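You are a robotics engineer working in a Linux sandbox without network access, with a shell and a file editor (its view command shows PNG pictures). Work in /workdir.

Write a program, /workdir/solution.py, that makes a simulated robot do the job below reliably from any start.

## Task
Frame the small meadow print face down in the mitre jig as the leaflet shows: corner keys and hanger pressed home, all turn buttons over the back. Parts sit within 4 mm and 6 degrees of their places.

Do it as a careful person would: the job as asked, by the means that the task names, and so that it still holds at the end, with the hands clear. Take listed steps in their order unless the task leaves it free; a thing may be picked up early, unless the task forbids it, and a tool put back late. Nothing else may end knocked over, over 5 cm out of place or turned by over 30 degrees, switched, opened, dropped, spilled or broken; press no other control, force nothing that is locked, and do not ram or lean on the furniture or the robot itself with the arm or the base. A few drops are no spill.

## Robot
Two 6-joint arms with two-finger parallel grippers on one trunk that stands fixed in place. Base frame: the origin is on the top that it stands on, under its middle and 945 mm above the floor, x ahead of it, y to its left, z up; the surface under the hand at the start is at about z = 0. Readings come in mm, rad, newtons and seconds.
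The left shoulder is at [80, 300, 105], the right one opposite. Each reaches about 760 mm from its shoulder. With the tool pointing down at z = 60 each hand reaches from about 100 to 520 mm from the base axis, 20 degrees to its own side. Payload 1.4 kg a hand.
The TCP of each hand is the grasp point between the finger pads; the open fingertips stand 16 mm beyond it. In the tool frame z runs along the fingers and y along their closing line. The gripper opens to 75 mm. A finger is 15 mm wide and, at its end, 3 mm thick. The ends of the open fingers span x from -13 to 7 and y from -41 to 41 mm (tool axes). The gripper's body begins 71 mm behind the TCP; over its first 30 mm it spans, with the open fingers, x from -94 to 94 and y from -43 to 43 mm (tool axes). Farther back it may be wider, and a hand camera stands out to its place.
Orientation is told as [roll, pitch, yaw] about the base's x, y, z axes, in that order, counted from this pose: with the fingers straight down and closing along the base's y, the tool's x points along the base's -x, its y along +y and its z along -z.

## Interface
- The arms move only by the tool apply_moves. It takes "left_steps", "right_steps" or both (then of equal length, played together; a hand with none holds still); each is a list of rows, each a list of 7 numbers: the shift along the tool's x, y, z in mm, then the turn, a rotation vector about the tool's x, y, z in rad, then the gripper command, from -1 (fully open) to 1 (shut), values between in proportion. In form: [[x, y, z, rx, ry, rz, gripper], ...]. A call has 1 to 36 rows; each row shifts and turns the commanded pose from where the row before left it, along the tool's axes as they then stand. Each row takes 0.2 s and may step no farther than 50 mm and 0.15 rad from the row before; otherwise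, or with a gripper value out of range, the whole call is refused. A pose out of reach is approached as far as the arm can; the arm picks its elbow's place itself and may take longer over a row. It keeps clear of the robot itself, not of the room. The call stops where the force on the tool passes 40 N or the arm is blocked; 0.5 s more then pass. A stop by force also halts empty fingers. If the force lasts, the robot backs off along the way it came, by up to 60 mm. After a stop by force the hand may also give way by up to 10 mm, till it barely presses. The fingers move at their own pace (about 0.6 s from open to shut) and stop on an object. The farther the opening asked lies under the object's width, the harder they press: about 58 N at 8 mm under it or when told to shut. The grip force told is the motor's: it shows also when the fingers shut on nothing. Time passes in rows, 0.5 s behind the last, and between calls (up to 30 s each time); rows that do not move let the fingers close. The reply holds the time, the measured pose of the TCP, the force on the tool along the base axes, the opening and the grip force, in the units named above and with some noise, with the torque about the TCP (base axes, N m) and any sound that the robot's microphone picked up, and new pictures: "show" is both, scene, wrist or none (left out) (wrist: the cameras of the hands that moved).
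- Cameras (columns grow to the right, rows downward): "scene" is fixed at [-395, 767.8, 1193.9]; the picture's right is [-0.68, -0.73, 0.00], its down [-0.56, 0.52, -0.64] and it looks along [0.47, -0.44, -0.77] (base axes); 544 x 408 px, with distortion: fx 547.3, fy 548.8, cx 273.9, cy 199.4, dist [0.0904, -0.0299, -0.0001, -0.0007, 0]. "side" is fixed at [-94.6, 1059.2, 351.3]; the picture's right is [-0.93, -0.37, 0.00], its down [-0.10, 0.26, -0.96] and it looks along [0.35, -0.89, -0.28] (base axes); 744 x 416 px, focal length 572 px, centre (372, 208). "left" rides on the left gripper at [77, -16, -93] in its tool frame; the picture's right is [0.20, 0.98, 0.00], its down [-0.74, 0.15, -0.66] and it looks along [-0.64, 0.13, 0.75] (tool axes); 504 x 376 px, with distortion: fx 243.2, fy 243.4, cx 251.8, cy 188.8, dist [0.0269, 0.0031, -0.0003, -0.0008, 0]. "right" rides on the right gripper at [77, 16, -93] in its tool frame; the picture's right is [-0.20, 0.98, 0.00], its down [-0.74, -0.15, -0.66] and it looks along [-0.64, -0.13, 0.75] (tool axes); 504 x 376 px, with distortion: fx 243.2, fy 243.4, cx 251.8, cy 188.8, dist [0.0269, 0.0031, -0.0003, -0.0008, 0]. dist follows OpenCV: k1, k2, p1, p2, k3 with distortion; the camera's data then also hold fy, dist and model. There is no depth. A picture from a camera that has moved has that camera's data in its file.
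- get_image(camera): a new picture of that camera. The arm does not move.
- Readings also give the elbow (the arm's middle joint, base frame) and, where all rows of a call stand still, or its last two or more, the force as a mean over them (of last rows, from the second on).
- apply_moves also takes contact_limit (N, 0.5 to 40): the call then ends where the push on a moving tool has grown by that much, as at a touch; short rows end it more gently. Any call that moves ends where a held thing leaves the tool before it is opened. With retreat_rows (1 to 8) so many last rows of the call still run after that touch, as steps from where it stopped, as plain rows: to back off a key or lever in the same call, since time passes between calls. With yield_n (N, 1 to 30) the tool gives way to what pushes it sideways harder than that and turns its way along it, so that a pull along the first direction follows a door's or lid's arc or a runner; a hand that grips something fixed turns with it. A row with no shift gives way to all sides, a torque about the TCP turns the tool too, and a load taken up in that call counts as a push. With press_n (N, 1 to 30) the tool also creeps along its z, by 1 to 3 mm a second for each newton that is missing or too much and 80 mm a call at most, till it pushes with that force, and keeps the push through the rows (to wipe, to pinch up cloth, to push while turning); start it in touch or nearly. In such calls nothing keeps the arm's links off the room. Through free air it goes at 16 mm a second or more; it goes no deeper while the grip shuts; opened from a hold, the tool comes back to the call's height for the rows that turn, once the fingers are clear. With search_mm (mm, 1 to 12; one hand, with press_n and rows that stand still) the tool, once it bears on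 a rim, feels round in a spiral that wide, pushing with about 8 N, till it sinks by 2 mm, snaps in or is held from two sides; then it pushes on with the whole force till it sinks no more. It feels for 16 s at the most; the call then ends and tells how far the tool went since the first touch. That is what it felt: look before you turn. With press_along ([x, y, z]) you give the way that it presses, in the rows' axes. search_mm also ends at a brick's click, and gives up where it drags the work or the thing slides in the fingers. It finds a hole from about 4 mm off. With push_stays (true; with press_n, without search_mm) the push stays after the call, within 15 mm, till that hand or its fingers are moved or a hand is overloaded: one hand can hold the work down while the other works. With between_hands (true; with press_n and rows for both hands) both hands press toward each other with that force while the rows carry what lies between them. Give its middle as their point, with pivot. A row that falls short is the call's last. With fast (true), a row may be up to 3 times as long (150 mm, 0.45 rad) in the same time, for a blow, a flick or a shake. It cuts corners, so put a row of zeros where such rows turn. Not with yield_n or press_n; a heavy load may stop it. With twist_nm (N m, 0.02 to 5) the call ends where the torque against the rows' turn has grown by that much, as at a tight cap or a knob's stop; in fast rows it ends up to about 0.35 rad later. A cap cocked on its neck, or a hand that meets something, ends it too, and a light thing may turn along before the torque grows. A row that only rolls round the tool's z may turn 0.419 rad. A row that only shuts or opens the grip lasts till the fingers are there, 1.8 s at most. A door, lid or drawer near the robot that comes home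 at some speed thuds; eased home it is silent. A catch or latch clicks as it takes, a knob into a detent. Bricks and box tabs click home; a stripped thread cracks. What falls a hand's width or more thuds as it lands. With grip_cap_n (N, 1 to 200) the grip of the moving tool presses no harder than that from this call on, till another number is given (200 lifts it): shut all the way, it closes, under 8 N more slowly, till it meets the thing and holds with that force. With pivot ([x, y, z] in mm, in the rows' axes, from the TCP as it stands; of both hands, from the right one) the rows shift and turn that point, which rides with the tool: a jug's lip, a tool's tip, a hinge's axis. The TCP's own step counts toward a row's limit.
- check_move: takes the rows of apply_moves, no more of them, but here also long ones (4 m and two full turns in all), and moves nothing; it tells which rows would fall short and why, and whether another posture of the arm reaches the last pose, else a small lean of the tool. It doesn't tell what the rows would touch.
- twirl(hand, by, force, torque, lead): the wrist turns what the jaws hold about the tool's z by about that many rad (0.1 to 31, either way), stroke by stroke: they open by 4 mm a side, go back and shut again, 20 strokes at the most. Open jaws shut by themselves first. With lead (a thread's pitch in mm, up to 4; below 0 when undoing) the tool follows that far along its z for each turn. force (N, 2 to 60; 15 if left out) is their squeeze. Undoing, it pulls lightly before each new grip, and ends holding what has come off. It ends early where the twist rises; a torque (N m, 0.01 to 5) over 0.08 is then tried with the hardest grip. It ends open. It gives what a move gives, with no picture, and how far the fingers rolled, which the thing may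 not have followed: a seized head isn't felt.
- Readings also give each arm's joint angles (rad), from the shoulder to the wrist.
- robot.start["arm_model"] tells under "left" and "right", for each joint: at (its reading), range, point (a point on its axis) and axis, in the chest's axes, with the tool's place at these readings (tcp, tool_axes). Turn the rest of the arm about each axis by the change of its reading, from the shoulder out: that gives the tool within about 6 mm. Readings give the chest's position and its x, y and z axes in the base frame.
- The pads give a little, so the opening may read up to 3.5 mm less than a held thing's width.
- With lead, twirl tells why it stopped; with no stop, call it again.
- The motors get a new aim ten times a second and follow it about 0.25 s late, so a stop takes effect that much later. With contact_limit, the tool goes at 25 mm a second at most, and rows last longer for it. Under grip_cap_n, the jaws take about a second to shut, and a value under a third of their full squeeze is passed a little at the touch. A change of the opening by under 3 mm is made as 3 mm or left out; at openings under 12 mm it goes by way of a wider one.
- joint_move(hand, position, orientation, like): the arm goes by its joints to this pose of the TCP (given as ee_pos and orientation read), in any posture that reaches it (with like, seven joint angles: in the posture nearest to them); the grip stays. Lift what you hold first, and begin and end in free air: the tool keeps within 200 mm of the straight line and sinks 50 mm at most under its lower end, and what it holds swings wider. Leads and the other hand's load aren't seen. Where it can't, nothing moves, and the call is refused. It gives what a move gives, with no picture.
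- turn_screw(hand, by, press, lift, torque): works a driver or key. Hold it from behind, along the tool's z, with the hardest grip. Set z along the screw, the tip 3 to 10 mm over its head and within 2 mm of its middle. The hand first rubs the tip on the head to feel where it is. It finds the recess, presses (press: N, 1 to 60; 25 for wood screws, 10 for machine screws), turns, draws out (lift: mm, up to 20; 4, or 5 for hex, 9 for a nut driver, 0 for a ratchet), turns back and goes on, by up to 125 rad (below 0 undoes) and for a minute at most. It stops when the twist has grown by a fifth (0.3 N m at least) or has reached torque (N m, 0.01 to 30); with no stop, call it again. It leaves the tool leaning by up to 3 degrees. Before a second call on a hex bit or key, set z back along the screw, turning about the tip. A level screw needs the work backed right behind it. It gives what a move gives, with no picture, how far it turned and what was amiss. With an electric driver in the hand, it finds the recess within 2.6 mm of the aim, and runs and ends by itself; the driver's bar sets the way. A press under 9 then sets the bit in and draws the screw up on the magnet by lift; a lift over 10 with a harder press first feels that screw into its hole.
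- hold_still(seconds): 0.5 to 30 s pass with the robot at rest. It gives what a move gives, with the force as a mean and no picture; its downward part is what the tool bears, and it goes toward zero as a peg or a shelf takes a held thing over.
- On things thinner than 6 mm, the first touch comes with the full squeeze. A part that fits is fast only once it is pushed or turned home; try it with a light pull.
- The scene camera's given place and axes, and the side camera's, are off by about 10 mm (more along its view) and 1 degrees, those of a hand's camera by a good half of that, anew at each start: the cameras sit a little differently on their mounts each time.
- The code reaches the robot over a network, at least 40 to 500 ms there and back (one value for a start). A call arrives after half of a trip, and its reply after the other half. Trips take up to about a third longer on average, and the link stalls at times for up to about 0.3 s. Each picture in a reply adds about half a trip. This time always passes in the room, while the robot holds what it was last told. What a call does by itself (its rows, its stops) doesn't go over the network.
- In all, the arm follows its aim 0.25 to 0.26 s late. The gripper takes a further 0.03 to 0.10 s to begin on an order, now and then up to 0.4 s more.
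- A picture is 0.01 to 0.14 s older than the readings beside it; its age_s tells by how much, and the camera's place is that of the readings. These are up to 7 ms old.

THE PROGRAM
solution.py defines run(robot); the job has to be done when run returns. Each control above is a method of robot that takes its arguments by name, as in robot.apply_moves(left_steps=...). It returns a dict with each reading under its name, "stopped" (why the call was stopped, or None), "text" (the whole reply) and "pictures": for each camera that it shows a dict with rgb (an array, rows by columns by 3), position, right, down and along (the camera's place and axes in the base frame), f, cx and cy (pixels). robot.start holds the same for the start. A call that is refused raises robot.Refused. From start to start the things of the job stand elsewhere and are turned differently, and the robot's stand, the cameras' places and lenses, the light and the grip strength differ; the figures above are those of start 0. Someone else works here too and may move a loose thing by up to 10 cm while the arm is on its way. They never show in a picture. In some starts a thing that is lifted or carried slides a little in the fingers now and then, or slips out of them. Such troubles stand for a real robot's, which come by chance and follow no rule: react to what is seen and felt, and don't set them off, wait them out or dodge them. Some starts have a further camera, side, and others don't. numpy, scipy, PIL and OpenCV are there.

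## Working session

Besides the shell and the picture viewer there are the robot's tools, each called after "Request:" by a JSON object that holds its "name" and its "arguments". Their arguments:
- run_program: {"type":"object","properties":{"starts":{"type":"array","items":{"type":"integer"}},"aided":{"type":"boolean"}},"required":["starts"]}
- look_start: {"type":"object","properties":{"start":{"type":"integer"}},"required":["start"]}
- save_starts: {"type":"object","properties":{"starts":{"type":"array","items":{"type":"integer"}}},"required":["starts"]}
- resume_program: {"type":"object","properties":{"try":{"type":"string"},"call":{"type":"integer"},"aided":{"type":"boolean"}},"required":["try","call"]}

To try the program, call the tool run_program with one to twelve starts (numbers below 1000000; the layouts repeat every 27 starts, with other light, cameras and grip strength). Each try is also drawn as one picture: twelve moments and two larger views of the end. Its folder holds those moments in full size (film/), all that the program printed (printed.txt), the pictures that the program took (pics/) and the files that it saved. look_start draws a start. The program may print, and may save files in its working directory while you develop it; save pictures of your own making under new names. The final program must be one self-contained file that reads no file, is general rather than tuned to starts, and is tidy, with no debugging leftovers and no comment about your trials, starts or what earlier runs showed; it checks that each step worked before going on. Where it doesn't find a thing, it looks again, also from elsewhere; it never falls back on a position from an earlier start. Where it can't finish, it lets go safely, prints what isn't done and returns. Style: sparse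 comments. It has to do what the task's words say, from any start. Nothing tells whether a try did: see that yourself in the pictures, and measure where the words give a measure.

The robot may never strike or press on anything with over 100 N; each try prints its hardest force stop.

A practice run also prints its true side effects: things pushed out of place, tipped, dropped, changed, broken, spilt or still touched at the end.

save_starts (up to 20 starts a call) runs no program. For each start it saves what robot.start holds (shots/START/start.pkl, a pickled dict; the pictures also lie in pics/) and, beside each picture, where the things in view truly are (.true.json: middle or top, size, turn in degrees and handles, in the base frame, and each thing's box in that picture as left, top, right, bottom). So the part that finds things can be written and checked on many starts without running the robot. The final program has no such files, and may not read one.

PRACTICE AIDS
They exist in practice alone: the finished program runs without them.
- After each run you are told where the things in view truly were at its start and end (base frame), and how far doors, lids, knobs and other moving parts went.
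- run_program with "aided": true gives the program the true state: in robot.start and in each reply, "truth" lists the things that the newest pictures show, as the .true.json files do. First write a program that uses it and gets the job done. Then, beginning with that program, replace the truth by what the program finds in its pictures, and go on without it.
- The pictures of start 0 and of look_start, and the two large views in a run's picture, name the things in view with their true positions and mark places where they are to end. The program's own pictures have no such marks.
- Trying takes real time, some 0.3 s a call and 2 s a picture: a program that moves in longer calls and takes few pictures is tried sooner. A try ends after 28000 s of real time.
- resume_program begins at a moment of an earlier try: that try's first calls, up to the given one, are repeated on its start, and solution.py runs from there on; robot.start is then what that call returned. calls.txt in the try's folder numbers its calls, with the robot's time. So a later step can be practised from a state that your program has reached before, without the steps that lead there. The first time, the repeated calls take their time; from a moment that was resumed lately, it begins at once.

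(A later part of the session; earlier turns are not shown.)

```bash
cd /workdir && cat src/h_handling.py
```

```text
# ---------------------------------------------------------------- picking and placing

class Lost(Failed):
    """A part is not where it was."""


class Handler(Station):
    """Keeps track of the loose parts and carries them."""

    def __init__(self, robot):
        super().__init__(robot)
        self.things, self.rack, self.racked, self.floor, self.fallen = [], None, {}, PLATE_TOP, False

    def put(self, thing, T):
        thing.T = T
        self.obstacles[thing] = thing.box()
        if thing not in self.things:
            self.things.append(thing)

    def forget(self, thing):
        self.things.remove(thing)
        del self.obstacles[thing]

    def named(self, *names):
        return [thing for thing in self.things if thing.kind.name in names]

    def scene(self, thing, T):
        """The thing's shape at T among whatever may hide it."""
        held = [arm.load for arm in self.arms]
        others = [(t.kind.shape, t.T) for t in self.things if t is not thing and t not in held and t.distance(T[:3, 3]) < 170]
        return thing.kind.shape.among(T, others + [(JIG, self.jig)] * bool(norm(T[:2, 3] - self.jig[:2, 3]) < 200))

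    def level_at(self, p):
        x, y, _ = abs(app(inv(self.jig), p))
        if any(thing.placed and thing.distance([*p[:2], JIG_LEVEL + LIP]) < -3 for thing in self.named(*LENGTHS)):
            return JIG_LEVEL + DEPTH
        return JIG_LEVEL + self.floor if x < 60 and y < 86 else JIG_LEVEL if x < 108 and y < 135 else 0.

    def ground(self, pic, uv):
        """Height of the ground under a small brass part at this pixel; None where the brass belongs to something else."""
        fixed = [app(self.jig @ slot, (x, 2, 0)) for name, slot in SIDES.values() for x in PIVOTS[name]]
        fixed += [thing.T[:3, 3] for thing in self.named('key') if thing.placed]
        if norm((pic.on_level(uv, JIG_LEVEL + DEPTH + 3) - fixed)[:, :2], axis=1).min() < 21:
            return None
        if self.floor == PLATE_TOP and norm((pic.on_level(uv, JIG_LEVEL + PLATE_TOP) - self.jig[:3, 3])[:2]) < 28:
            return None
        levels = JIG_LEVEL + DEPTH, JIG_LEVEL + self.floor, JIG_LEVEL
        level = next((z for z in levels if self.level_at(pic.on_level(uv, z + 7)) == z), 0.)
        ball = np.array([[*pic.on_level(uv, level + 7), 0]])
        return level if box_gaps(ball, [self.obstacles['leaflet'], self.obstacles['holder']]).min() > 0 else None

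    def spot(self, pics, names):
        """Adds the parts of these sorts that are new in the pictures; gives the brass patches that it saw."""
        long = names[0] in LENGTHS
        patches = [] if long else [p for p in brass_patches(pics[-1], self.ground) if -20 < p[0] < 600 and abs(p[1] - self.jig[1, 3]) < 620]
        placed = [thing for thing in self.named(*LENGTHS) if thing.placed]
        small = filter(None, (spot_small(pics[-1], p, self.fallen and 'key' in names) for p in patches))
        for thing in spot_mouldings(pics, self.jig, placed, self.fallen) if long else small:
            rivals = [other for other in self.named(*(LENGTHS if long else SMALL)) if other.distance(thing.middle) < 7]
            free = box_gaps(np.array([[*thing.middle, 0]]), [self.obstacles['holder']])[0] > 0
            if free and -20 < thing.T[0, 3] < 600 and all(not other.placed and other.score < thing.score for other in rivals):
                for other in rivals:
                    self.forget(other)
                self.put(thing, thing.T)
        return patches

    def find_rack(self):
        self.racked = self.racked or {name: Thing(KINDS[name], None) for name in THICKNESS}
        x, y = (420, self.jig[1, 3] - 350) if self.rack is None else self.rack[:2, 3] - [25, 10]
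        for aside, heading in (0, 0), (100, 15), (-100, -10), (0, 25), (0, -25), (200, 0), (-200, 0):
            fit = spot_rack(self.right.view(np.array([x, y + aside, 40.]), 340, heading, 15, 15), self.racked)
            if fit:
                say('rack', fit.share, fit.count, fit.T[:3, 3], yaw_of(fit.T))
                return self.set_rack(lying(fit.T, 0))
        if self.rack is None:
            raise Failed('the sheets were not found')

    def set_rack(self, T):
        self.rack = T
        self.obstacles.pop('unseen', None)
        self.obstacles['holder'] = box(T, -60, 60, -95, 95, 0, 26)
        for name, thing in self.racked.items():
            self.put(thing, T @ in_rack(name))
            self.obstacles[thing] = box(thing.T, *(thing.kind.extent + np.array([0, 5, -6, 6, -3, 3])))

    def vantages(self, arm, cells):
        """Poses from which this arm's camera looks at the bench, each with how well it shows each cell."""
        pic, found = Picture(arm.picture.data, arm.mount, OPEN), []
        for _ in range(700):
            x, y, heading, tilt, roll, distance = self.random.uniform((80, -150, -115, -15, -35, 270), (480, 680, 115, 40, 35, 370))
            target = np.array([x, y * arm.side, 0])
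            T = arm.viewpoint(target, distance, arm.heading_to(target) + heading, tilt, roll)
            q = arm.joints(T)
            if margin(q) > .05 and T[2, 3] > 150 and arm.clearance(q, OPEN, other=False) > 25:
                pic.T = T @ arm.mount
                rays = cells - pic.T[:3, 3]
                seen = pic.pixels(cells)[1] & ~covered(rays, moved(pose(-pic.T[:3, 3]), arm.balls(q)[LINKS]))
                if self.racked:
                    M, half = box(self.rack, -90, 90, -82, 78, 0, 134)
                    seen &= cast(np.c_[np.vstack([np.eye(3), -np.eye(3)]), -np.tile(half, 2)] @ M, pic.T[:3, 3], rays) > 1
                found.append((arm, T, seen * ramp(norm(rays, axis=1), 470, 380) * ramp(-rays[:, 2] / norm(rays, axis=1), .55, .75)))
        return found

    def close_look(self, p, headings=(0,), distance=210, tilt=0):
        for arm in sorted(self.arms, key=lambda arm: abs(p[1] - 300 * arm.side)):
            with suppress(Failed):
                return [arm.view(p, distance, arm.heading_to(p) + heading, tilt) for heading in headings]
        return []

    def search(self, wanted, near, spread=230.):
        """Looks over the bench, first around a place, till the wanted number of each sort is known."""
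        cells = np.array([(x, y, 10.) for x in range(20, 620, 25) for y in range(-690, 760, 25)])
        cells = cells[(abs(app(inv(self.jig), cells)[:, :2] - [400, 0]) > [270, 220]).any(1)]
        weight = np.exp(-.5 * (norm((cells - near)[:, :2], axis=1) / spread) ** 2) + .01
        pics, vantages, patches, followed = [], [], [], []
        while any(len(self.named(name)) < n for name, n in wanted.items()):
            if len(pics) == 28:
                raise Failed('not found: ' + ', '.join(name for name, n in wanted.items() if len(self.named(name)) < n))
            patches = [p for p in patches if all(thing.distance(p) > 14 for thing in self.named(*SMALL))
                       and all(norm(p - q) > 30 for q in followed)]
            if patches and len(followed) < len(pics) / 2:
                followed.append(min(patches, key=lambda p: norm(p - near)))
                say('patch', followed[-1])
                pics += self.close_look(followed[-1])
            else:
                vantages = vantages or [v for arm in self.arms for v in self.vantages(arm, cells)]
                arm, T, seen = vantages.pop(int(np.argmax([v[2] @ weight for v in vantages])))
                arm.gap = OPEN
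                arm.travel(T)
                pics.append(self.look(arm))
                weight *= 1 - .85 * seen
            patches += self.spot(pics[-6:], list(wanted))

    def look(self, arm):
        """A picture; if the jig is in it, it corrects the arm's idea of where it is."""
        pic = arm.look()
        if self.calibrated and norm(pic.T[:3, 3] - self.jig[:3, 3]) < 330:
            for holder in self.arms:
                if holder.load:
                    holder.load.T = holder.T @ holder.hold
            others = [(t.kind.shape, t.T) for t in self.things if t.distance(self.jig[:3, 3]) < 170]
            fit = Fit([pic], JIG.among(self.jig, others), self.jig, [.7, .7, .5, .1, .1, .12], (5, 3, 2, 2))
            say('anchor', fit.share, fit.count, tw(inv(self.jig) @ fit.T))
            if fit.share > .6 and fit.share * fit.count > 28:
                arm.fix = self.jig @ inv(fit.T) @ arm.fix
                pic.T = arm.T @ arm.mount
        return pic

    def refit(self, thing, pics, slack=(5, 5, 1.2, .5, .5, 5)):
        starts, least = [thing.T @ shift(x) for x in (0, -4, 4, -9, 9)], .55
        if thing.kind.name == 'hanger':  # its two holes make it look much the same either way round
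            starts, least = starts + [T @ shift(19) @ turn(z=180) for T in starts], .72
        fit = best_fit(pics, self.scene(thing, thing.T), starts, slack, (10, 7, 5, 3, 2))
        say('refit', fit.share, fit.count, tw(inv(thing.T) @ fit.T))
        return fit.T if fit.share > least and fit.count > 14 else None

    def grips(self, thing, T, among=None):
        """Cost of each grip, an arm and the number of a grasp, by which the thing can be taken or left at T."""
        costs, skip = {}, (thing, *self.beneath(T))
        for arm, i in itertools.product(self.arms, range(len(thing.kind.grasps))) if among is None else among:
            cost, G = thing.kind.grasps[i]
            q = arm.joints(T @ G)
            raised = q if margin(q) < .02 else arm.joints(arm.over(T @ G, 22))
            spare = min(margin(q), margin(raised))
            if spare > .02:
                room = arm.clearance(q, thing.kind.width + 14, skip, False)
                if 1 < room < 12:
                    room = min(room, arm.clearance(raised, thing.kind.width + 14, skip, False))
                if room > 1:
                    costs[arm, i] = cost + .15 / min(spare, .3) + 18 / min(room, 9) - 1.5
        return costs

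    def beneath(self, T):
        """The obstacles on which a thing at T may rest."""
        return 'low', 'bench', *('plate', 'jig', *(t for t in self.named(*THICKNESS) if t.placed)) * bool(T[2, 3] > JIG_LEVEL / 2)

    def rests(self, thing, on_plate):
        """Free places to change the grip at: on the jig's centre plate, or on the bench beside the jig."""
        if not on_plate:
            side = np.sign(thing.T[1, 3] - self.jig[1, 3] + 150 * (thing.kind.name in LENGTHS))
            places = [flat(x, side * y, -JIG_LEVEL, yaw) for x in (-60, 10) for y in (200, 270, 340) for yaw in range(0, 360, 20)]
        elif thing.kind.name in LENGTHS:
            places = [flat(0, y, PLATE_TOP, yaw) for y in (0, 12, 24, 38, -24) for yaw in range(0, 360, 15)]
        else:
            places = [flat(x, y, self.floor, yaw) for x, y in ((0, 55), (0, -55), (-30, -45), (-30, 45)) for yaw in range(0, 360, 30)]
        skip = thing, *self.beneath(self.jig @ places[0])
        boxes = [b for name, b in self.obstacles.items() if name not in skip]
        return [self.jig @ T for T in places if box_gaps(moved(self.jig @ T, thing.kind.balls), boxes).min() > (4 if on_plate else 15)]

    def plan(self, thing, goal, failed):
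        """Cost, grip and end of the first carry on the best way to the goal, and whether it is the last."""
        starts = {grip: cost + 6 * failed[grip] for grip, cost in self.grips(thing, thing.T).items()}
        exact = list(itertools.product(self.arms, range(thing.kind.exact)))
        starts = {grip: cost for grip, cost in starts.items() if grip in exact or cost < min(starts.values()) + 2}
        onward, rests = {}, []

        def offer(T, grips, extra, last):
            for grip, cost in grips.items():
                if grip not in onward or cost + extra < onward[grip][0]:
                    onward[grip] = cost + extra, T, last

        def best(grips):
            ways = [(cost + onward[grip][0], grip, *onward[grip][1:]) for grip, cost in grips.items() if grip in onward]
            return min(ways, key=lambda way: way[0], default=(np.inf, None, None, False))

        for angle in thing.kind.turns:
            offer(goal @ turn(z=angle), self.grips(thing, goal @ turn(z=angle), exact), 0, True)
        for on_plate, any_grip, enough in (True, False, 12), (False, False, 25), (True, True, 999), (False, True, 999):
            if not starts or best(starts)[0] < enough:
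                break
            among = list(dict.fromkeys([*starts, *(exact if any_grip else onward)]))
            rests += [(T, self.grips(thing, T, among)) for T in self.rests(thing, on_plate)]
            for T, grips in rests * 2:
                offer(T, grips, 7 + best(grips)[0], False)
        return best(starts)

    def pick(self, arm, thing, i):
        """Looks again from close by and grips; False if the thing lies elsewhere now."""
        kind, G = thing.kind, thing.kind.grasps[i][1]
        hover = arm.above(thing.T @ G, 60)
        arm.gap = OPEN if arm.room(hover, OPEN) > 8 else kind.width + 15
        arm.travel(hover)
        for height in (16,) if kind.name in LENGTHS else (20, 16):
            T = self.refit(thing, [self.look(arm)])
            if T is None:
                raise Lost(f'the {kind.name} is gone')
            distance, angle = apart(T, thing.T)
            level = self.level_at(T[:3, 3])
            self.put(thing, lying(T, (T[2, 3] + level) / 2) if abs(T[2, 3] - level) < 4 and T[2, 2] > np.cos(rad(2)) else T)
            if distance > 9 or angle > 12:
                return False
            goal = thing.T @ G
            if arm.gap == OPEN:
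                arm.fingers(kind.width + 15)
            arm.move(arm.over(goal, height))
        arm.settle(arm.over(goal, 16), 1.5, 3, 1.5, tries=4)
        arm.move(goal)
        arm.settle(goal, 1, 1, 1.5, tries=4)
        if apart(arm.T, goal)[0] < 3.5:
            hold = inv(arm.T) @ thing.T
            arm.fingers(0, gently=kind.name == 'key' and i >= kind.exact)  # a key that is squeezed by its corners may shoot out
            say('grip', arm.opening, tw(inv(goal) @ arm.T), self.reply[arm.name + '_gripper_force'])
            if (-4.5 < arm.opening - kind.width < 2) if i < kind.exact and not thing.doubtful else (5 < arm.opening < kind.width + 9):
                arm.load, arm.hold = thing, squared(hold, G)
                arm.lift(65)
                return True
            arm.fingers(kind.width + 15)
        arm.lift(60)
        raise Lost(f'the {kind.name} was missed')

    def check_hold(self, arm):
        """Measures how the load sits in the fingers; gives the picture."""
        thing = arm.load
        if arm.opening < thing.kind.width / 4:
            raise Slipped(f'the {thing.kind.name} slipped out')
        pic = self.look(arm)
        T, hand = arm.T @ arm.hold, inv(arm.hold)
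        pads = T @ flat(*app(hand, (0, 0, TIP - 4)), yaw_of(hand @ turn(z=90)) + 90)
        shape, firm = Shape().join(thing.kind.shape, inv(pads) @ T), thing.kind.name == 'key'
        spin = 1.5 if thing.kind.name == 'hanger' else .2
        fit = best_fit([pic], shape, [pads @ shift(x) for x in (0, -3, 3)], [2, .2, .35 if firm else .8, .2, .2 if firm else .6, spin], good=.9)
        if fit.share < .75:
            tilts = (0,) if firm else (0, -10, 10, -20, 20)
            starts = [pads @ shift(z=z) @ turn(y=a) for a in tilts for z in (-2, -5, -8)]
            slid = best_fit([pic], shape, starts, [1.5, .2, 3, .2, 1 if firm else 8, spin], (11, 7, 5, 3, 2))
            x, _, z = app(inv(pads), slid.T[:3, 3])
            fit = slid if slid.share > fit.share + .08 and abs(x) < 4 and -11 < z < 2.5 else fit
        say('hold', fit.share, fit.count, tw(inv(pads) @ fit.T))
        if fit.share > .5:
            arm.hold = inv(arm.T) @ fit.T @ inv(pads) @ T
        return pic

    def let_go(self, arm, T):
        thing = arm.load
        arm.fingers(thing.kind.width + 11)
        arm.load = None
        self.put(thing, T)

    def bear(self, arm, T, across=None, **tolerances):
        """Takes the load straight to this pose, closely if a tolerance is given; gives its offset from it."""
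        arm.move(T @ inv(arm.hold), 8)
        if across:
            arm.settle(T @ inv(arm.hold), across, point=arm.hold[:3, 3], **tolerances)
        return self.offset(arm, T)

    def offset(self, arm, T):
        error = inv(T) @ arm.T @ arm.hold
        say('offset', tw(error), arm.force)
        return error[:3, 3]

    def stand_back(self, arm, thing):
        """Rises from a thing that was let go, and looks from two sides how it lies."""
        arm.lift(25)
        arm.gap = OPEN
        arm.lift(35)
        pics, middle = [self.look(arm)], thing.T[:3, 3]
        heading = yaw_of(arm.T @ pose(R=DOWN))
        heading += 75 * np.sign(wrap(arm.heading_to(middle) - heading))
        pics.append(arm.view(middle, 150 + thing.kind.extent[1] / 2, heading, 10))
        T = self.refit(thing, pics, (3, 3, 3, 3, 3, 3))
        if T is None:
            raise Lost(f'the {thing.kind.name} is not where it was put')
        self.put(thing, T)

    def point_at(self, at):
        """Brings the shut fingertips of the better placed hand over a point; gives the arm and its pose on the point."""
        options = []
        for arm, aside, pitch in itertools.product(self.arms, (0, 35, -35), (0, 15, 30)):
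            T = grasp(*at, arm.heading_to(at) + aside, pitch)
            spare = min(margin(arm.joints(shift(z=z) @ T)) for z in (-30, 40))
            if spare > .05:
                options.append((10 * min(spare, .25) + min(arm.room(shift(z=30) @ T, 0), 20) / 5 - pitch / 15 - abs(aside) / 60, arm, T))
        if not options:
            raise Failed('the frame is out of reach')
        _, arm, T = max(options, key=lambda option: option[0])
        arm.gap = OPEN
        arm.travel(shift(z=40) @ T)
        self.look(arm)
        arm.fingers(0)
        return arm, T

    def set_down(self, arm, goal):
        self.bear(arm, shift(z=7) @ goal, 1.5, height=3, angle=1.5, tries=3)
        self.bear(arm, shift(z=-1.5) @ goal)
        self.let_go(arm, lying(arm.T @ arm.hold, goal[2, 3]))
        arm.lift(40)

    def carry(self, arm, goal):
        arm.travel(arm.above(goal @ inv(arm.hold), 45))
        self.check_hold(arm)

    def put_aside(self, arm, suits=lambda T: True):
        """Sets the load down at the nearest free place that the arm reaches with it as it is held."""
        thing = arm.load
        for T in sorted(self.rests(thing, True) + self.rests(thing, False), key=lambda T: sum(apart(T, arm.T @ arm.hold))):
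            tool = T @ inv(arm.hold)
            if min(margin(arm.joints(shift(z=z) @ tool)) for z in (0, 30)) > .08 and \
                    arm.room(tool, thing.kind.width + 12, self.beneath(T)) > 3 and suits(T):
                self.carry(arm, T)
                return self.set_down(arm, T)
        raise Failed(f'there is no place for the {thing.kind.name}')

    def examine(self, thing):
        """Looks closely at a part that may have fallen over; gives it as it lies if it has."""
        middle = thing.middle
        self.forget(thing)
        if thing.kind.name == 'key':
            pics = self.close_look(middle, (-50, 50, 0), 160, 15)
            patches = [p for pic in pics[-1:] for p in brass_patches(pic, self.ground) if norm(p - middle) < 20]
            key = examine_key(pics, min(patches, key=lambda p: norm(p - middle))) if patches else None
            if key:
                self.put(key, key.T)
        else:
            self.spot(self.close_look(middle, (-40, 40)), list(LENGTHS))
        return next((other for other in self.named(thing.kind.name) if tipped(other.T) and other.distance(middle) < 20), None)

    def tipping(self, thing, costs):
        """Of these grips on a fallen part, one that can lean it so far that it drops upright; the pose for that, and the way out."""
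        kind, places = thing.kind, self.rests(thing, False) + self.rests(thing, True)
        leans, height = ((77, 71), .5) if kind.name == 'key' else ((64, 56), 4)
        for lean, (arm, i) in itertools.product(leans, sorted((grip for grip in costs if grip[1] < kind.exact), key=costs.get)):
            for T in sorted(places, key=lambda T: sum(apart(T, thing.T))):
                end = T @ shift(0, -kind.extent[5] / 2, height) @ turn(x=-lean) @ shift(y=-kind.extent[3])
                tool, out = end @ kind.grasps[i][1], pose(34 * T[:3, 1] + 2 * UP)
                if min(margin(arm.joints(shift(z=z) @ P)) for P in (tool, out @ tool) for z in (0, 45)) > .06 and \
                        min(arm.room(shift(z=7) @ P, kind.width + 13, ('low', thing)) for P in (tool, out @ tool)) > 2:
                    return arm, i, end, out

    def tip(self, arm, end, out):
        thing = arm.load
        arm.travel(shift(z=45) @ end @ inv(arm.hold))
        self.bear(arm, shift(z=7) @ end, 2, height=2, angle=2, tries=3)
        self.bear(arm, end, 2, height=1.5, angle=2, tries=2)
        arm.fingers(thing.kind.width + 13)
        arm.load, thing.T = None, end
        arm.move(out @ arm.T, 4)
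        arm.lift(45)

    def turn_over(self, thing, failed):
        """Gives a fallen part a quarter turn, or moves it to where there is room for that; gives where it is then."""
        thing.kind, T = fallen_key(thing) if thing.kind.name == 'key' else fallen_moulding(thing)
        self.put(thing, T)
        costs = {grip: cost + 6 * failed['fallen', grip] for grip, cost in self.grips(thing, T).items()}
        exact = list(itertools.product(self.arms, range(thing.kind.exact)))
        if costs:
            arm, i, *way = self.tipping(thing, costs) or min(costs, key=costs.get)
            failed['fallen', (arm, i)] += 1
            say('tipping', thing.T[:3, 3], yaw_of(thing.T), thing.kind.extent, arm.name, i, way and (way[0][:3, 3], yaw_of(way[0])))
            try:
                if self.pick(arm, thing, i):
                    if way:
                        self.tip(arm, *way)
                    else:
                        self.put_aside(arm, lambda T: self.grips(thing, T, exact))
            except Failed as trouble:
                say('TROUBLE', trouble)
                self.recover(arm, thing, trouble)
        if thing in self.things:
            self.forget(thing)
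        return thing.middle

    def recover(self, arm, thing, trouble):
        """Frees the hand after a mishap; gives the place where the thing is likeliest to be."""
        try:
            if isinstance(trouble, (Lost, Slipped)):
                raise trouble
            if not arm.load:
                arm.fingers(max(arm.gap, thing.kind.width + 11))
            arm.other.park()
            if arm.clearance(arm.q, other=False) < 5:
                with suppress(Short):
                    arm.lift(35)
            if arm.load:
                self.put_aside(arm)
        except (Lost, Slipped):
            self.forget(thing)
            if arm.load:
                thing.T, arm.load, self.fallen = arm.T, None, True
        return thing.T[:3, 3]

    def next_carry(self, goals, failed):
        """The first goal to which a way is known, the part for it, and the way; parts that lie on the jig go first."""
        for on_jig, (k, (name, goal)) in itertools.product((True, False), enumerate(goals)):
            loose = [t for t in self.named(name) if not t.placed and not t.doubtful
                     and any(map(self.level_at, app(t.T, t.kind.balls[:, :3]))) == on_jig]
            if not loose:
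                continue
            loose = [thing for thing in loose if thing.distance(goal[:3, 3]) < 10] or loose
            way, thing = min(((self.plan(thing, goal, failed), thing) for thing in loose), key=lambda pair: pair[0][0])
            if way[0] < np.inf:
                say('plan', name, thing.T[:3, 3], way[0], way[1][0].name, way[1][1], way[2][:3, 3], yaw_of(way[2]), way[3])
                return k, thing, way[1:]

    def fit_all(self, goals, fit_in, near):
        """Brings a part of the named sort to each goal, where fit_in sets it in and tells whether that worked."""
        wanted, failed, spread = Counter(name for name, _ in goals), Counter(), 230.
        for _ in range(8 + 5 * len(goals)):
            self.search(wanted, near, spread)
            doubtful = [thing for thing in self.named(*wanted) if thing.doubtful]
            found = None if doubtful and not failed['turning over'] else self.next_carry(goals, failed)
            if doubtful and not found:
                thing = doubtful[failed['turning over'] % len(doubtful)]
                failed['turning over'] += 1
                near, spread, thing = thing.middle, 60., self.examine(thing)
                if thing:
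                    near = self.turn_over(thing, failed)
                continue
            if not found:
                say('TROUBLE no way', [(t.kind.name, t.T[:3, 3]) for t in self.named(*wanted) if not t.placed])
                failed['no way'] += 1
                if failed['no way'] > 2:
                    break
                for thing in [thing for thing in self.named(*wanted) if not thing.placed]:
                    self.forget(thing)
                continue
            k, thing, ((arm, i), T, last) = found
            home = self.snapped = False
            try:
                if self.pick(arm, thing, i):
                    self.carry(arm, T)
                    if last:
                        home = fit_in(arm, T)
                        failed[arm, i] += 1
                        say('home' if home else 'TROUBLE not home')
                    else:
                        self.set_down(arm, T)
                        if i >= thing.kind.exact:
                            self.forget(thing)
                            near, spread = T[:3, 3], 60.
            except Failed as trouble:
                say('TROUBLE', trouble)
                failed[arm, i] += 1
                if self.snapped:  # it is fast by now, and must not be lifted again
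                    arm.load, home = None, True
                near, spread = self.recover(arm, thing, trouble), 90.
                if home:
                    self.put(thing, T)
            if home:
                thing.placed, failed = True, Counter()
                del goals[k]
                if not goals:
                    return
        raise Failed(f'a {goals[0][0]} could not be fitted')


def squared(hold, G):
    """How a thing sits once the pads have centred and aligned it: only the shifts and the turn in their plane remain."""
    v = untwist(hold @ G)
    return twist(v * [1, 0, 1, 0, 1, 0]) @ inv(G)
```

View /workdir/runs/053_start158/film.png

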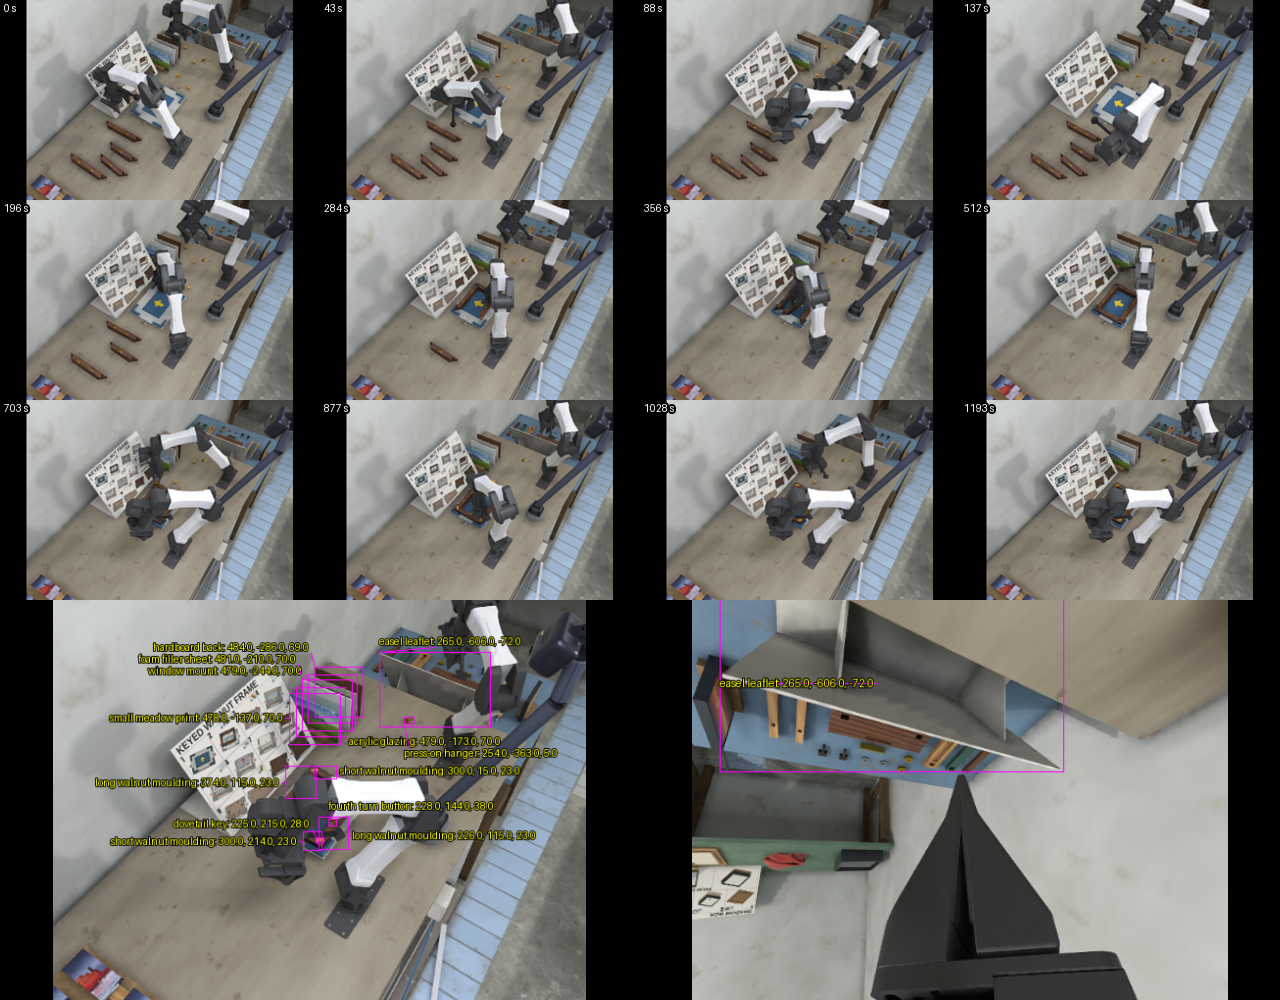

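```bash
cd /workdir && cat src/i_frame.py src/j_sheets.py
```

```text
# ---------------------------------------------------------------- the frame

class Joiner(Handler):
    """Lays the mouldings and keys their corners."""

    def lay_moulding(self, arm, goal):
        thing = arm.load
        for offset, across in ((0, -6, 28), 1.5), ((0, -6, 15), None), ((0, -.6, 14), 1.), ((0, 0, 9), .6):
            self.bear(arm, goal @ pose(offset), across, height=2, angle=.6, tries=5)
        tool = goal @ inv(arm.hold)
        for radius, height in (3, 8), (6, 2), (10, 4), (10, 7):
            arm.wiggle(shift(z=-5) @ tool, radius, 3, shift(z=height) @ tool)
            sunk = self.offset(arm, goal)[2] < .8
            if sunk:
                break
        self.let_go(arm, goal)
        self.stand_back(arm, thing)
        ends = [(x, 0, 0) for x in thing.kind.extent[:2]]
        return (abs(app(inv(goal) @ thing.T, ends) - ends) < ([3, 3, 5] if sunk else [2, 1.6, 2.3])).all()

    def enter(self, arm, goal, height, entered):
        """Lowers the load into a close fit that begins this high over the goal; gives the height at which it stays."""
        tool = goal @ inv(arm.hold)
        arm.dip(shift(z=height - 1) @ tool, arm.hold[:3, 3], 4.5, 2.5)
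        arm.move(shift(z=-3) @ tool, 4)
        if self.offset(arm, goal)[2] > entered:
            arm.wiggle(shift(z=-4) @ tool, 6, 5, shift(z=height) @ tool)
        return self.offset(arm, goal)[2]

    def insert(self, arm, goal, locate, height, entered, hover):
        """Sets the load into the fit that locate finds, trying beside it after a miss; gives its place."""
        for along, across in [(0, 0), (1.3, 0), (-1.3, 0), (0, 0), (0, 1.3), (0, -1.3)] + circle(2.6, n=6):
            self.bear(arm, shift(z=height + hover) @ goal, 1.5, height=2, angle=1, tries=4)
            pic = self.check_hold(arm)
            goal, ray = locate(arm, pic, goal), (arm.T @ arm.hold)[:3, 3] - pic.T[:3, 3]
            aim = pose(app(turn(z=np.degrees(np.arctan2(ray[1], ray[0]))), (along, across, 0))) @ goal
            stay = self.enter(arm, aim, height, entered)
            if self.snapped or stay < entered:
                return aim
            if stay > height:  # an early touch: the load hangs farther along the camera's ray than it seemed
                arm.hold = inv(arm.T) @ pose(ray / ray[2] * (height - 1 - stay) * .8) @ arm.T @ arm.hold
            arm.lift(hover + 3)
        raise Failed(f'the {arm.load.kind.name} does not go in')

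    def press_home(self, arm, top):
        """Pushes on a point with the shut fingertips till something snaps, unless the part stands too high to be in."""
        tool = pose(top + [0, 0, 4], arm.T[:3, :3]) @ shift(z=-TIP)
        arm.move(shift(z=14) @ tool)
        arm.fingers(0)
        arm.move(tool)
        say('tips', tw(inv(tool) @ arm.T), arm.force)
        if arm.T[2, 3] - tool[2, 3] < 6:
            arm.settle(tool, 1, 2, 2, tries=5)
            arm.push(30)
        arm.move(shift(z=14) @ tool)

    def find_slot(self, arm, pic, goal):
        corner = goal @ shift(z=-16)
        slot = Fit([pic], KEY_SLOT.among(corner, [(KEY, arm.T @ arm.hold)]), corner, [1, 1, .2, 0, 0, .7], (4, 3, 2, 2))
        say('slot', slot.share, slot.count, tw(inv(corner) @ slot.T))
        return lying(slot.T, goal[2, 3]) if slot.share > .5 else goal

    def press_key(self, arm, goal):
        thing = arm.load
        home = shift(z=-8) @ self.insert(arm, self.find_slot(arm, arm.picture, goal), self.find_slot, 6, 1.8, 8)
        top = app(home, (0, 0, 17))
        self.let_go(arm, home)
        for attempt in range(3):
            if not self.snapped:
                if attempt or arm.T[2, 2] > -np.cos(rad(15)):
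                    arm.lift(20)
                    arm = self.point_at(top)[0]
                with suppress(Short):
                    self.press_home(arm, top)
            if self.snapped:
                self.put(thing, home)
                arm.lift(20)
                return True
            self.stand_back(arm, thing)
            say('key', tw(inv(home) @ thing.T))
            x, y, z = app(inv(home), thing.T[:3, 3])
            if np.hypot(x, y) > 6 or z > 11:
                return False
            top = app(home, (x / 2, y / 2, 17))
        return z < 1.8

    def lay_mouldings(self):
        self.find_rack()
        self.fit_all([(name, self.jig @ slot) for name, slot in SIDES.values()], self.lay_moulding, self.jig[:3, 3] + [0, 330, 0])

    def set_keys(self):
        near = self.jig[:3, 3] + [-40, -300, 0]
        self.fallen = False
        self.search({'key': 4, 'hanger': 1}, near)
        self.fallen = True  # a key that has to be sought again may have been knocked over
        self.fit_all([('key', self.jig @ corner @ shift(z=16)) for corner in CORNERS], self.press_key, near)


# ---------------------------------------------------------------- the sheets

class Stacker(Joiner):
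    """The right hand draws each sheet from the rack and passes it to the left, which lays it in like a lid."""

    def pinch(self, thing, G):
        """Grips a sheet in the rack with the hand upright, since a leaning sheet wedges in its slot."""
        arm = self.right
        arm.gap = OPEN
        arm.travel(shift(z=50) @ thing.T @ G)
        starts = [thing.T @ shift(z=z) for z in (0, -4, 4)]
        fit = best_fit([self.look(arm)], self.scene(thing, thing.T), starts, [.5, .7, 2, .5, 1, .2], (8, 6, 4, 3, 2), .75)
        aside = (inv(thing.T @ G) @ fit.T @ G)[1, 3] * (fit.share > .55)
        say('racked', fit.share, fit.count, tw(inv(thing.T) @ fit.T), aside)
        goal = thing.T @ G @ shift(y=aside / 2)
        arm.gap = 28
        arm.move(shift(z=20) @ goal)
        arm.settle(shift(z=20) @ goal, 1.5, 3, 1.5, tries=4)
        arm.move(goal, 8)
        arm.settle(goal, 1, 1, .8, tries=5)
        if apart(arm.T, goal)[0] < 4:
            hold = inv(arm.T) @ thing.T
            arm.fingers(0)
            say('grip', arm.opening, tw(inv(goal) @ arm.T), arm.force)
            if self.pinches(arm, thing):
                return squared(hold, G)
        raise Lost(f'the {thing.kind.name} was missed')

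    def draw(self, name):
        """Takes a sheet out of the rack."""
        arm, thing, failed = self.right, self.racked[name], Counter()
        for _ in range(5):
            self.find_rack()
            costs = {}
            for (_, i), cost in self.grips(thing, thing.T, [(arm, i) for i in range(thing.kind.exact)]).items():
                q = arm.joints(shift(z=50) @ thing.T @ thing.kind.grasps[i][1])
                if margin(q) > .02 and arm.clearance(q, OPEN, other=False) > 1:
                    costs[i] = cost + .15 / min(margin(q), .3) + 3 * failed[i]
            if not costs:
                raise Failed(f'the {name} is out of reach')
            i = min(costs, key=costs.get)
            say('draw', name, i, list(costs))
            try:
                arm.load, arm.hold = thing, self.pinch(thing, thing.kind.grasps[i][1])
                del self.racked[name], self.obstacles[thing]
                arm.move(shift(z=35) @ arm.T, 8)
                say('drawn', arm.force)
                return arm.move(self.clear_of_rack(thing) @ inv(arm.hold), 15)
            except Failed as trouble:
                if arm.load and not isinstance(trouble, Slipped):
                    raise
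                say('TROUBLE', trouble)
                arm.load, self.racked[name] = None, thing
                failed[i] += 1
                arm.fingers(28)
                arm.lift(40)
        raise Failed(f'the {name} could not be taken')

    def clear_of_rack(self, thing):
        """The nearest pose in a drawn sheet's own plane at which it is clear of the others."""
        arm, rack = self.right, [box(self.rack, -89, 89, -95, 95, 0, 133)]
        middle = self.rack @ pose(app(inv(self.rack), thing.T[:3, 3]))
        for back, up, pitch in sorted(itertools.product(range(0, 241, 40), (50, 100, 155, 185), (0, 12, 24, 36)), key=sum):
            T = middle @ shift(-back, 0, up) @ turn(y=-pitch) @ inv(middle) @ thing.T
            if box_gaps(moved(T, thing.kind.balls), rack).min() > 12 and \
                    min(map(margin, arm.line(T @ inv(arm.hold)))) > .02 and arm.room(T @ inv(arm.hold)) > 12:
                return T
        return shift(z=15) @ arm.T @ arm.hold

    def pinches(self, arm, thing):
        return .4 < arm.opening < thing.kind.width + 1.5

    def meetings(self, G):
        """Poses of the right hand's sheet at which the left can take it by the grasp G, the best first."""
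        giver, taker, options = self.right, self.left, []
        for _ in range(600):
            x, y, z, yaw, pitch, roll = self.random.uniform((280, -150, 200, -80, 0, 25), (380, 100, 280, -20, 40, 60))
            S = flat(x, y, z, yaw) @ turn(roll, pitch) @ pose(R=in_rack('back')[:3, :3])
            qs = [arm.joints(T @ shift(z=back)) for arm, T in ((giver, S @ inv(giver.hold)), (taker, S @ G)) for back in (0, -50)]
            if min(map(margin, qs)) > .15:
                room = min(*(arm.clearance(q, 30, other=False) for arm, q in zip((giver, giver, taker, taker), qs)),
                           ball_gap(giver.balls(qs[0], loaded=False), taker.balls(qs[2], 30)))
                options.append((min(room, 45) + 30 * min(min(map(margin, qs)), .35) - abs(y - self.jig[1, 3]) / 100, S))
        say('handover', sorted(round(o[0], 1) for o in options)[-3:])
        return [S for _, S in sorted(options, key=lambda option: -option[0])]

    def hand_over(self, G):
        giver, taker = self.right, self.left
        thing = giver.load
        for S in self.meetings(G)[:4]:
            try:
                giver.travel(S @ inv(giver.hold))
                goal = giver.T @ giver.hold @ G
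                taker.gap = 30
                taker.travel(goal @ shift(z=-50))
                taker.move(goal, 10)
                taker.settle(goal, 1, 1, 1, tries=5)
                hold = inv(taker.T) @ giver.T @ giver.hold
                taker.fingers(0)
                say('taken', taker.opening, giver.opening, tw(inv(goal) @ taker.T), taker.force, giver.force)
                if self.pinches(taker, thing):
                    break
                G = G @ shift(z=8)
            except Failed as trouble:
                say('TROUBLE', trouble)
                if isinstance(trouble, Slipped):
                    raise
            taker.fingers(30)
            if taker.clearance(taker.q) < 15:
                taker.move(taker.T @ shift(z=-50))
            taker.park()
        else:
            raise Failed(f'the {thing.kind.name} was not handed over')
        giver.fingers(30)
        giver.load, taker.load, taker.hold = None, thing, squared(hold, G)
        giver.move(giver.T @ shift(z=-45))

    def hinged(self, level, angle, gap=0., height=0.):
        """Pose of a sheet that leans with its right edge on this level, so far from the rebate's wall."""
        return self.jig @ shift(0, gap - 90.5, level + height) @ turn(x=angle) @ shift(y=SHEET[1])

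    def measure_sheet(self, pic):
        """Learns from the right hand's picture how the sheet sits in the left hand; tells whether it was seen."""
        arm = self.left
        if not self.pinches(arm, arm.load):
            raise Slipped(f'the {arm.load.kind.name} slipped out')
        T = arm.T @ arm.hold
        starts = [T @ shift(x, y) for y in (0, -4, 4) for x in (0, -4, 4)]
        fit = best_fit([pic], self.scene(arm.load, T), starts, [3, 3, 1.5, .7, .7, 1], (8, 6, 4, 3, 2), .92)
        if fit.share < .85:
            pads = T @ shift(*app(inv(arm.hold), (0, 0, TIP - 6))[:2])
            starts = [pads @ turn(z=a) @ shift(x, y) @ inv(pads) @ T for a in (0, -4, 4, -8, 8) for x in (0, -8, 8) for y in (0, -9, 9, 18)]
            slid = best_fit([pic], self.scene(arm.load, T), starts, [6, 6, 2, 1, 1, 4], (16, 11, 7, 5, 3, 2), .88)
            fit = slid if slid.share > fit.share + .06 else fit
        say('sheet', fit.share, fit.count, tw(inv(T) @ fit.T))
        if fit.share > .5:
            arm.hold = inv(arm.T) @ fit.T
        return fit.share > .5

    def lower_edge(self, level):
        """Sets the sheet's right edge down inside the rebate."""
        arm, corners = self.left, [(x, -SHEET[1], 0) for x in (-SHEET[0], SHEET[0])]
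        arm.travel(self.hinged(DEPTH, 22, 8, 24) @ inv(arm.hold))
        self.measure_sheet(self.right.view(app(self.jig, (0, -50, 40)), 205, 95, 10))
        for _ in range(5):
            arm.move(self.hinged(DEPTH, 20, 6, 7) @ inv(arm.hold), 8)
            self.measure_sheet(self.look(self.right))
            for z, gap, height in (DEPTH + 3, 6, 2), (DEPTH - 3, 5.5, 1.2), ((DEPTH - 3 + level) / 2, 3.5, 2), (level, 3, 2):
                arm.settle(self.hinged(z, 20, gap) @ inv(arm.hold), .7, height, .7, app(arm.hold, np.mean(corners, 0)), 4)
                say('settled', app(inv(self.jig) @ arm.T @ arm.hold, corners).ravel())
            seen = self.measure_sheet(self.look(self.right))
            x, y, z = app(inv(self.jig) @ arm.T @ arm.hold, corners).T
            say('edge', x, y, z, arm.force)
            if seen and abs(x.mean()) < 1.5 and z.max() < max(level + 2, DEPTH - 4) and (level > LIP or y.max() < -85.3):
                return y.mean() + 90.5
        raise Failed(f'the {arm.load.kind.name} does not enter the frame')

    def slide_off(self, level, distance):
        """Opens, slides the sheet this far to the wall, lowers it on the steepening lower finger and draws that away."""
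        arm, gap = self.left, 30.
        G, rest = inv(arm.hold), shift(0, SHEET[1], arm.load.kind.width / 2 - gap / 2)
        bite = SHEET[1] - app(G, (0, 0, TIP))[1] + 2
        arm.fingers(gap)
        arm.load = None
        first, poses = (inv(self.jig) @ self.hinged(level, 20) @ rest)[2, 3], []
        for t in np.linspace(0, 1, 16)[1:]:
            z = first + ramp(t, .2, 1) * (DEPTH + 5 + bite * np.sin(rad(50)) - first)
            y = np.sqrt((2 * SHEET[1]) ** 2 - (z - level) ** 2) - 93.5 + (distance + 3) * ramp(t, .2, 0)
            poses.append(self.jig @ shift(0, y, z) @ turn(x=20 + 30 * ramp(t, .2, 1)) @ inv(rest) @ G)
        arm.follow([arm.joints(T) for T in poses])
        say('ramp', bite, tw(inv(poses[-1]) @ arm.T), app(inv(self.jig) @ arm.T, [(0, 15, 16), (0, -15, 16)]).ravel())
        arm.move(shift(y=bite * .65 + 15) @ poses[-1], 4)
        arm.move(shift(0, 55, 50) @ poses[-1])

    def post(self, pic, others=()):
        """Fit of the post on the back, taken to lie flush in the frame."""
        starts = [self.jig @ shift(POST_AT + x, y, DEPTH) for x in (0, 5, -5) for y in (0, 5, -5)]
        fit = best_fit([pic], POST.among(starts[0], others), starts, [5, 5, 0, 0, 0, 0], (8, 5, 3, 2))
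        say('post', fit.share, fit.count, tw(inv(starts[0]) @ fit.T))
        return fit.T if fit.share > .6 else None

    def lies_flat(self, name, pic):
        """A sheet that is in leaves the rebate's edges bare; the back, as brown as they, is judged by its post."""
        if name == 'back':
            T = self.post(pic)
            return T is not None and abs(app(inv(self.jig) @ T, (-POST_AT, 1.5, 0))[:2]).max() < 3
        edges = [(x, 90.5, 21) for x in range(-56, 57, 8)] + [(x, y, DEPTH) for x in (-66.2, 66.2) for y in range(-80, 81, 10)]
        bare = pic.read('solid', app(self.jig, edges))
        say('bare', (bare < .15).sum(), (bare >= .15).sum(), np.sort(bare)[:6])
        return (bare < .15).sum() < 5 and (bare >= .15).sum() > 20

    def rub(self, name, radius):
        """Drags a sheet by its left end to the right and round, with the shut fingertips, so that it drops off the rim."""
        arm, tool = self.point_at(app(self.jig, (0, 76, DEPTH + THICKNESS[name])))
        arm.move(shift(z=-9) @ tool, 8)
        dragged = pose(-radius * self.jig[:3, 1] - 9 * UP) @ tool
        arm.move(dragged, 3)
        say('dragged', tw(inv(tool) @ arm.T), arm.force)
        arm.wiggle(shift(z=-2) @ blend(shift(z=-9) @ tool, dragged, .4), radius)
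        say('rubbed', tw(inv(tool) @ arm.T), arm.force)
        arm.move(shift(z=40) @ tool)

    def shove(self):
        """Pushes a sheet off the left rim by its edge, with the shut fingertips, beside the turn button."""
        arm = self.left
        path = [self.jig @ grasp(15, y, DEPTH + z, 0, 0) for y, z in ((152, 3), (110, 2.5), (101, -1.5), (91.3, -1.5))]
        arm.gap = OPEN
        arm.travel(shift(z=50) @ path[-1])
        self.look(arm)
        arm.fingers(0)
        arm.move(shift(z=40) @ path[0])
        arm.move(path[0])
        for T in path:
            arm.move(T, 4)
            arm.settle(T, 1.2, 2 if T is path[-1] else 1.2, 2, tries=3)
            say('shove', app(inv(self.jig) @ arm.T, (0, 0, TIP)), arm.force)
        arm.move(shift(0, 6, 6) @ path[-1])
        arm.move(shift(0, 6, 45) @ path[-1])

    def seat(self, name):
        pic = self.look(self.right)
        for radius, heading in (0, 80), (10, 60), (14, 95), (0, 80), (20, 60), (14, 95):
            if self.lies_flat(name, pic):
                return
            if radius:
                self.rub(name, radius)
            else:
                self.shove()
            pic = self.right.view(app(self.jig, (0, 0, DEPTH)), 220, heading, 10, 25)
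        if not self.lies_flat(name, pic):
            raise Failed(f'the {name} does not lie flat in the frame')

    def lay_sheets(self):
        level = LIP
        for name, thickness in THICKNESS.items():
            if name not in self.racked and not (self.left.load and self.left.load.kind.name == name): level += thickness; continue  # DEV
            if self.left.load: self.lay_in(name, level); level += thickness; continue  # DEV
            self.draw(name)
            self.hand_over(edge_grasp(name, 24, SHEET[1], -82))
            checkpoint(self, 'handed ' + name)
            self.lay_in(name, level)
            level += thickness

    def lay_in(self, name, level):
        thing = self.left.load
        self.slide_off(level, self.lower_edge(level))
        self.put(thing, self.jig @ shift(z=level))
        thing.placed = True
        self.seat(name)
        self.floor = level + THICKNESS[name]
```

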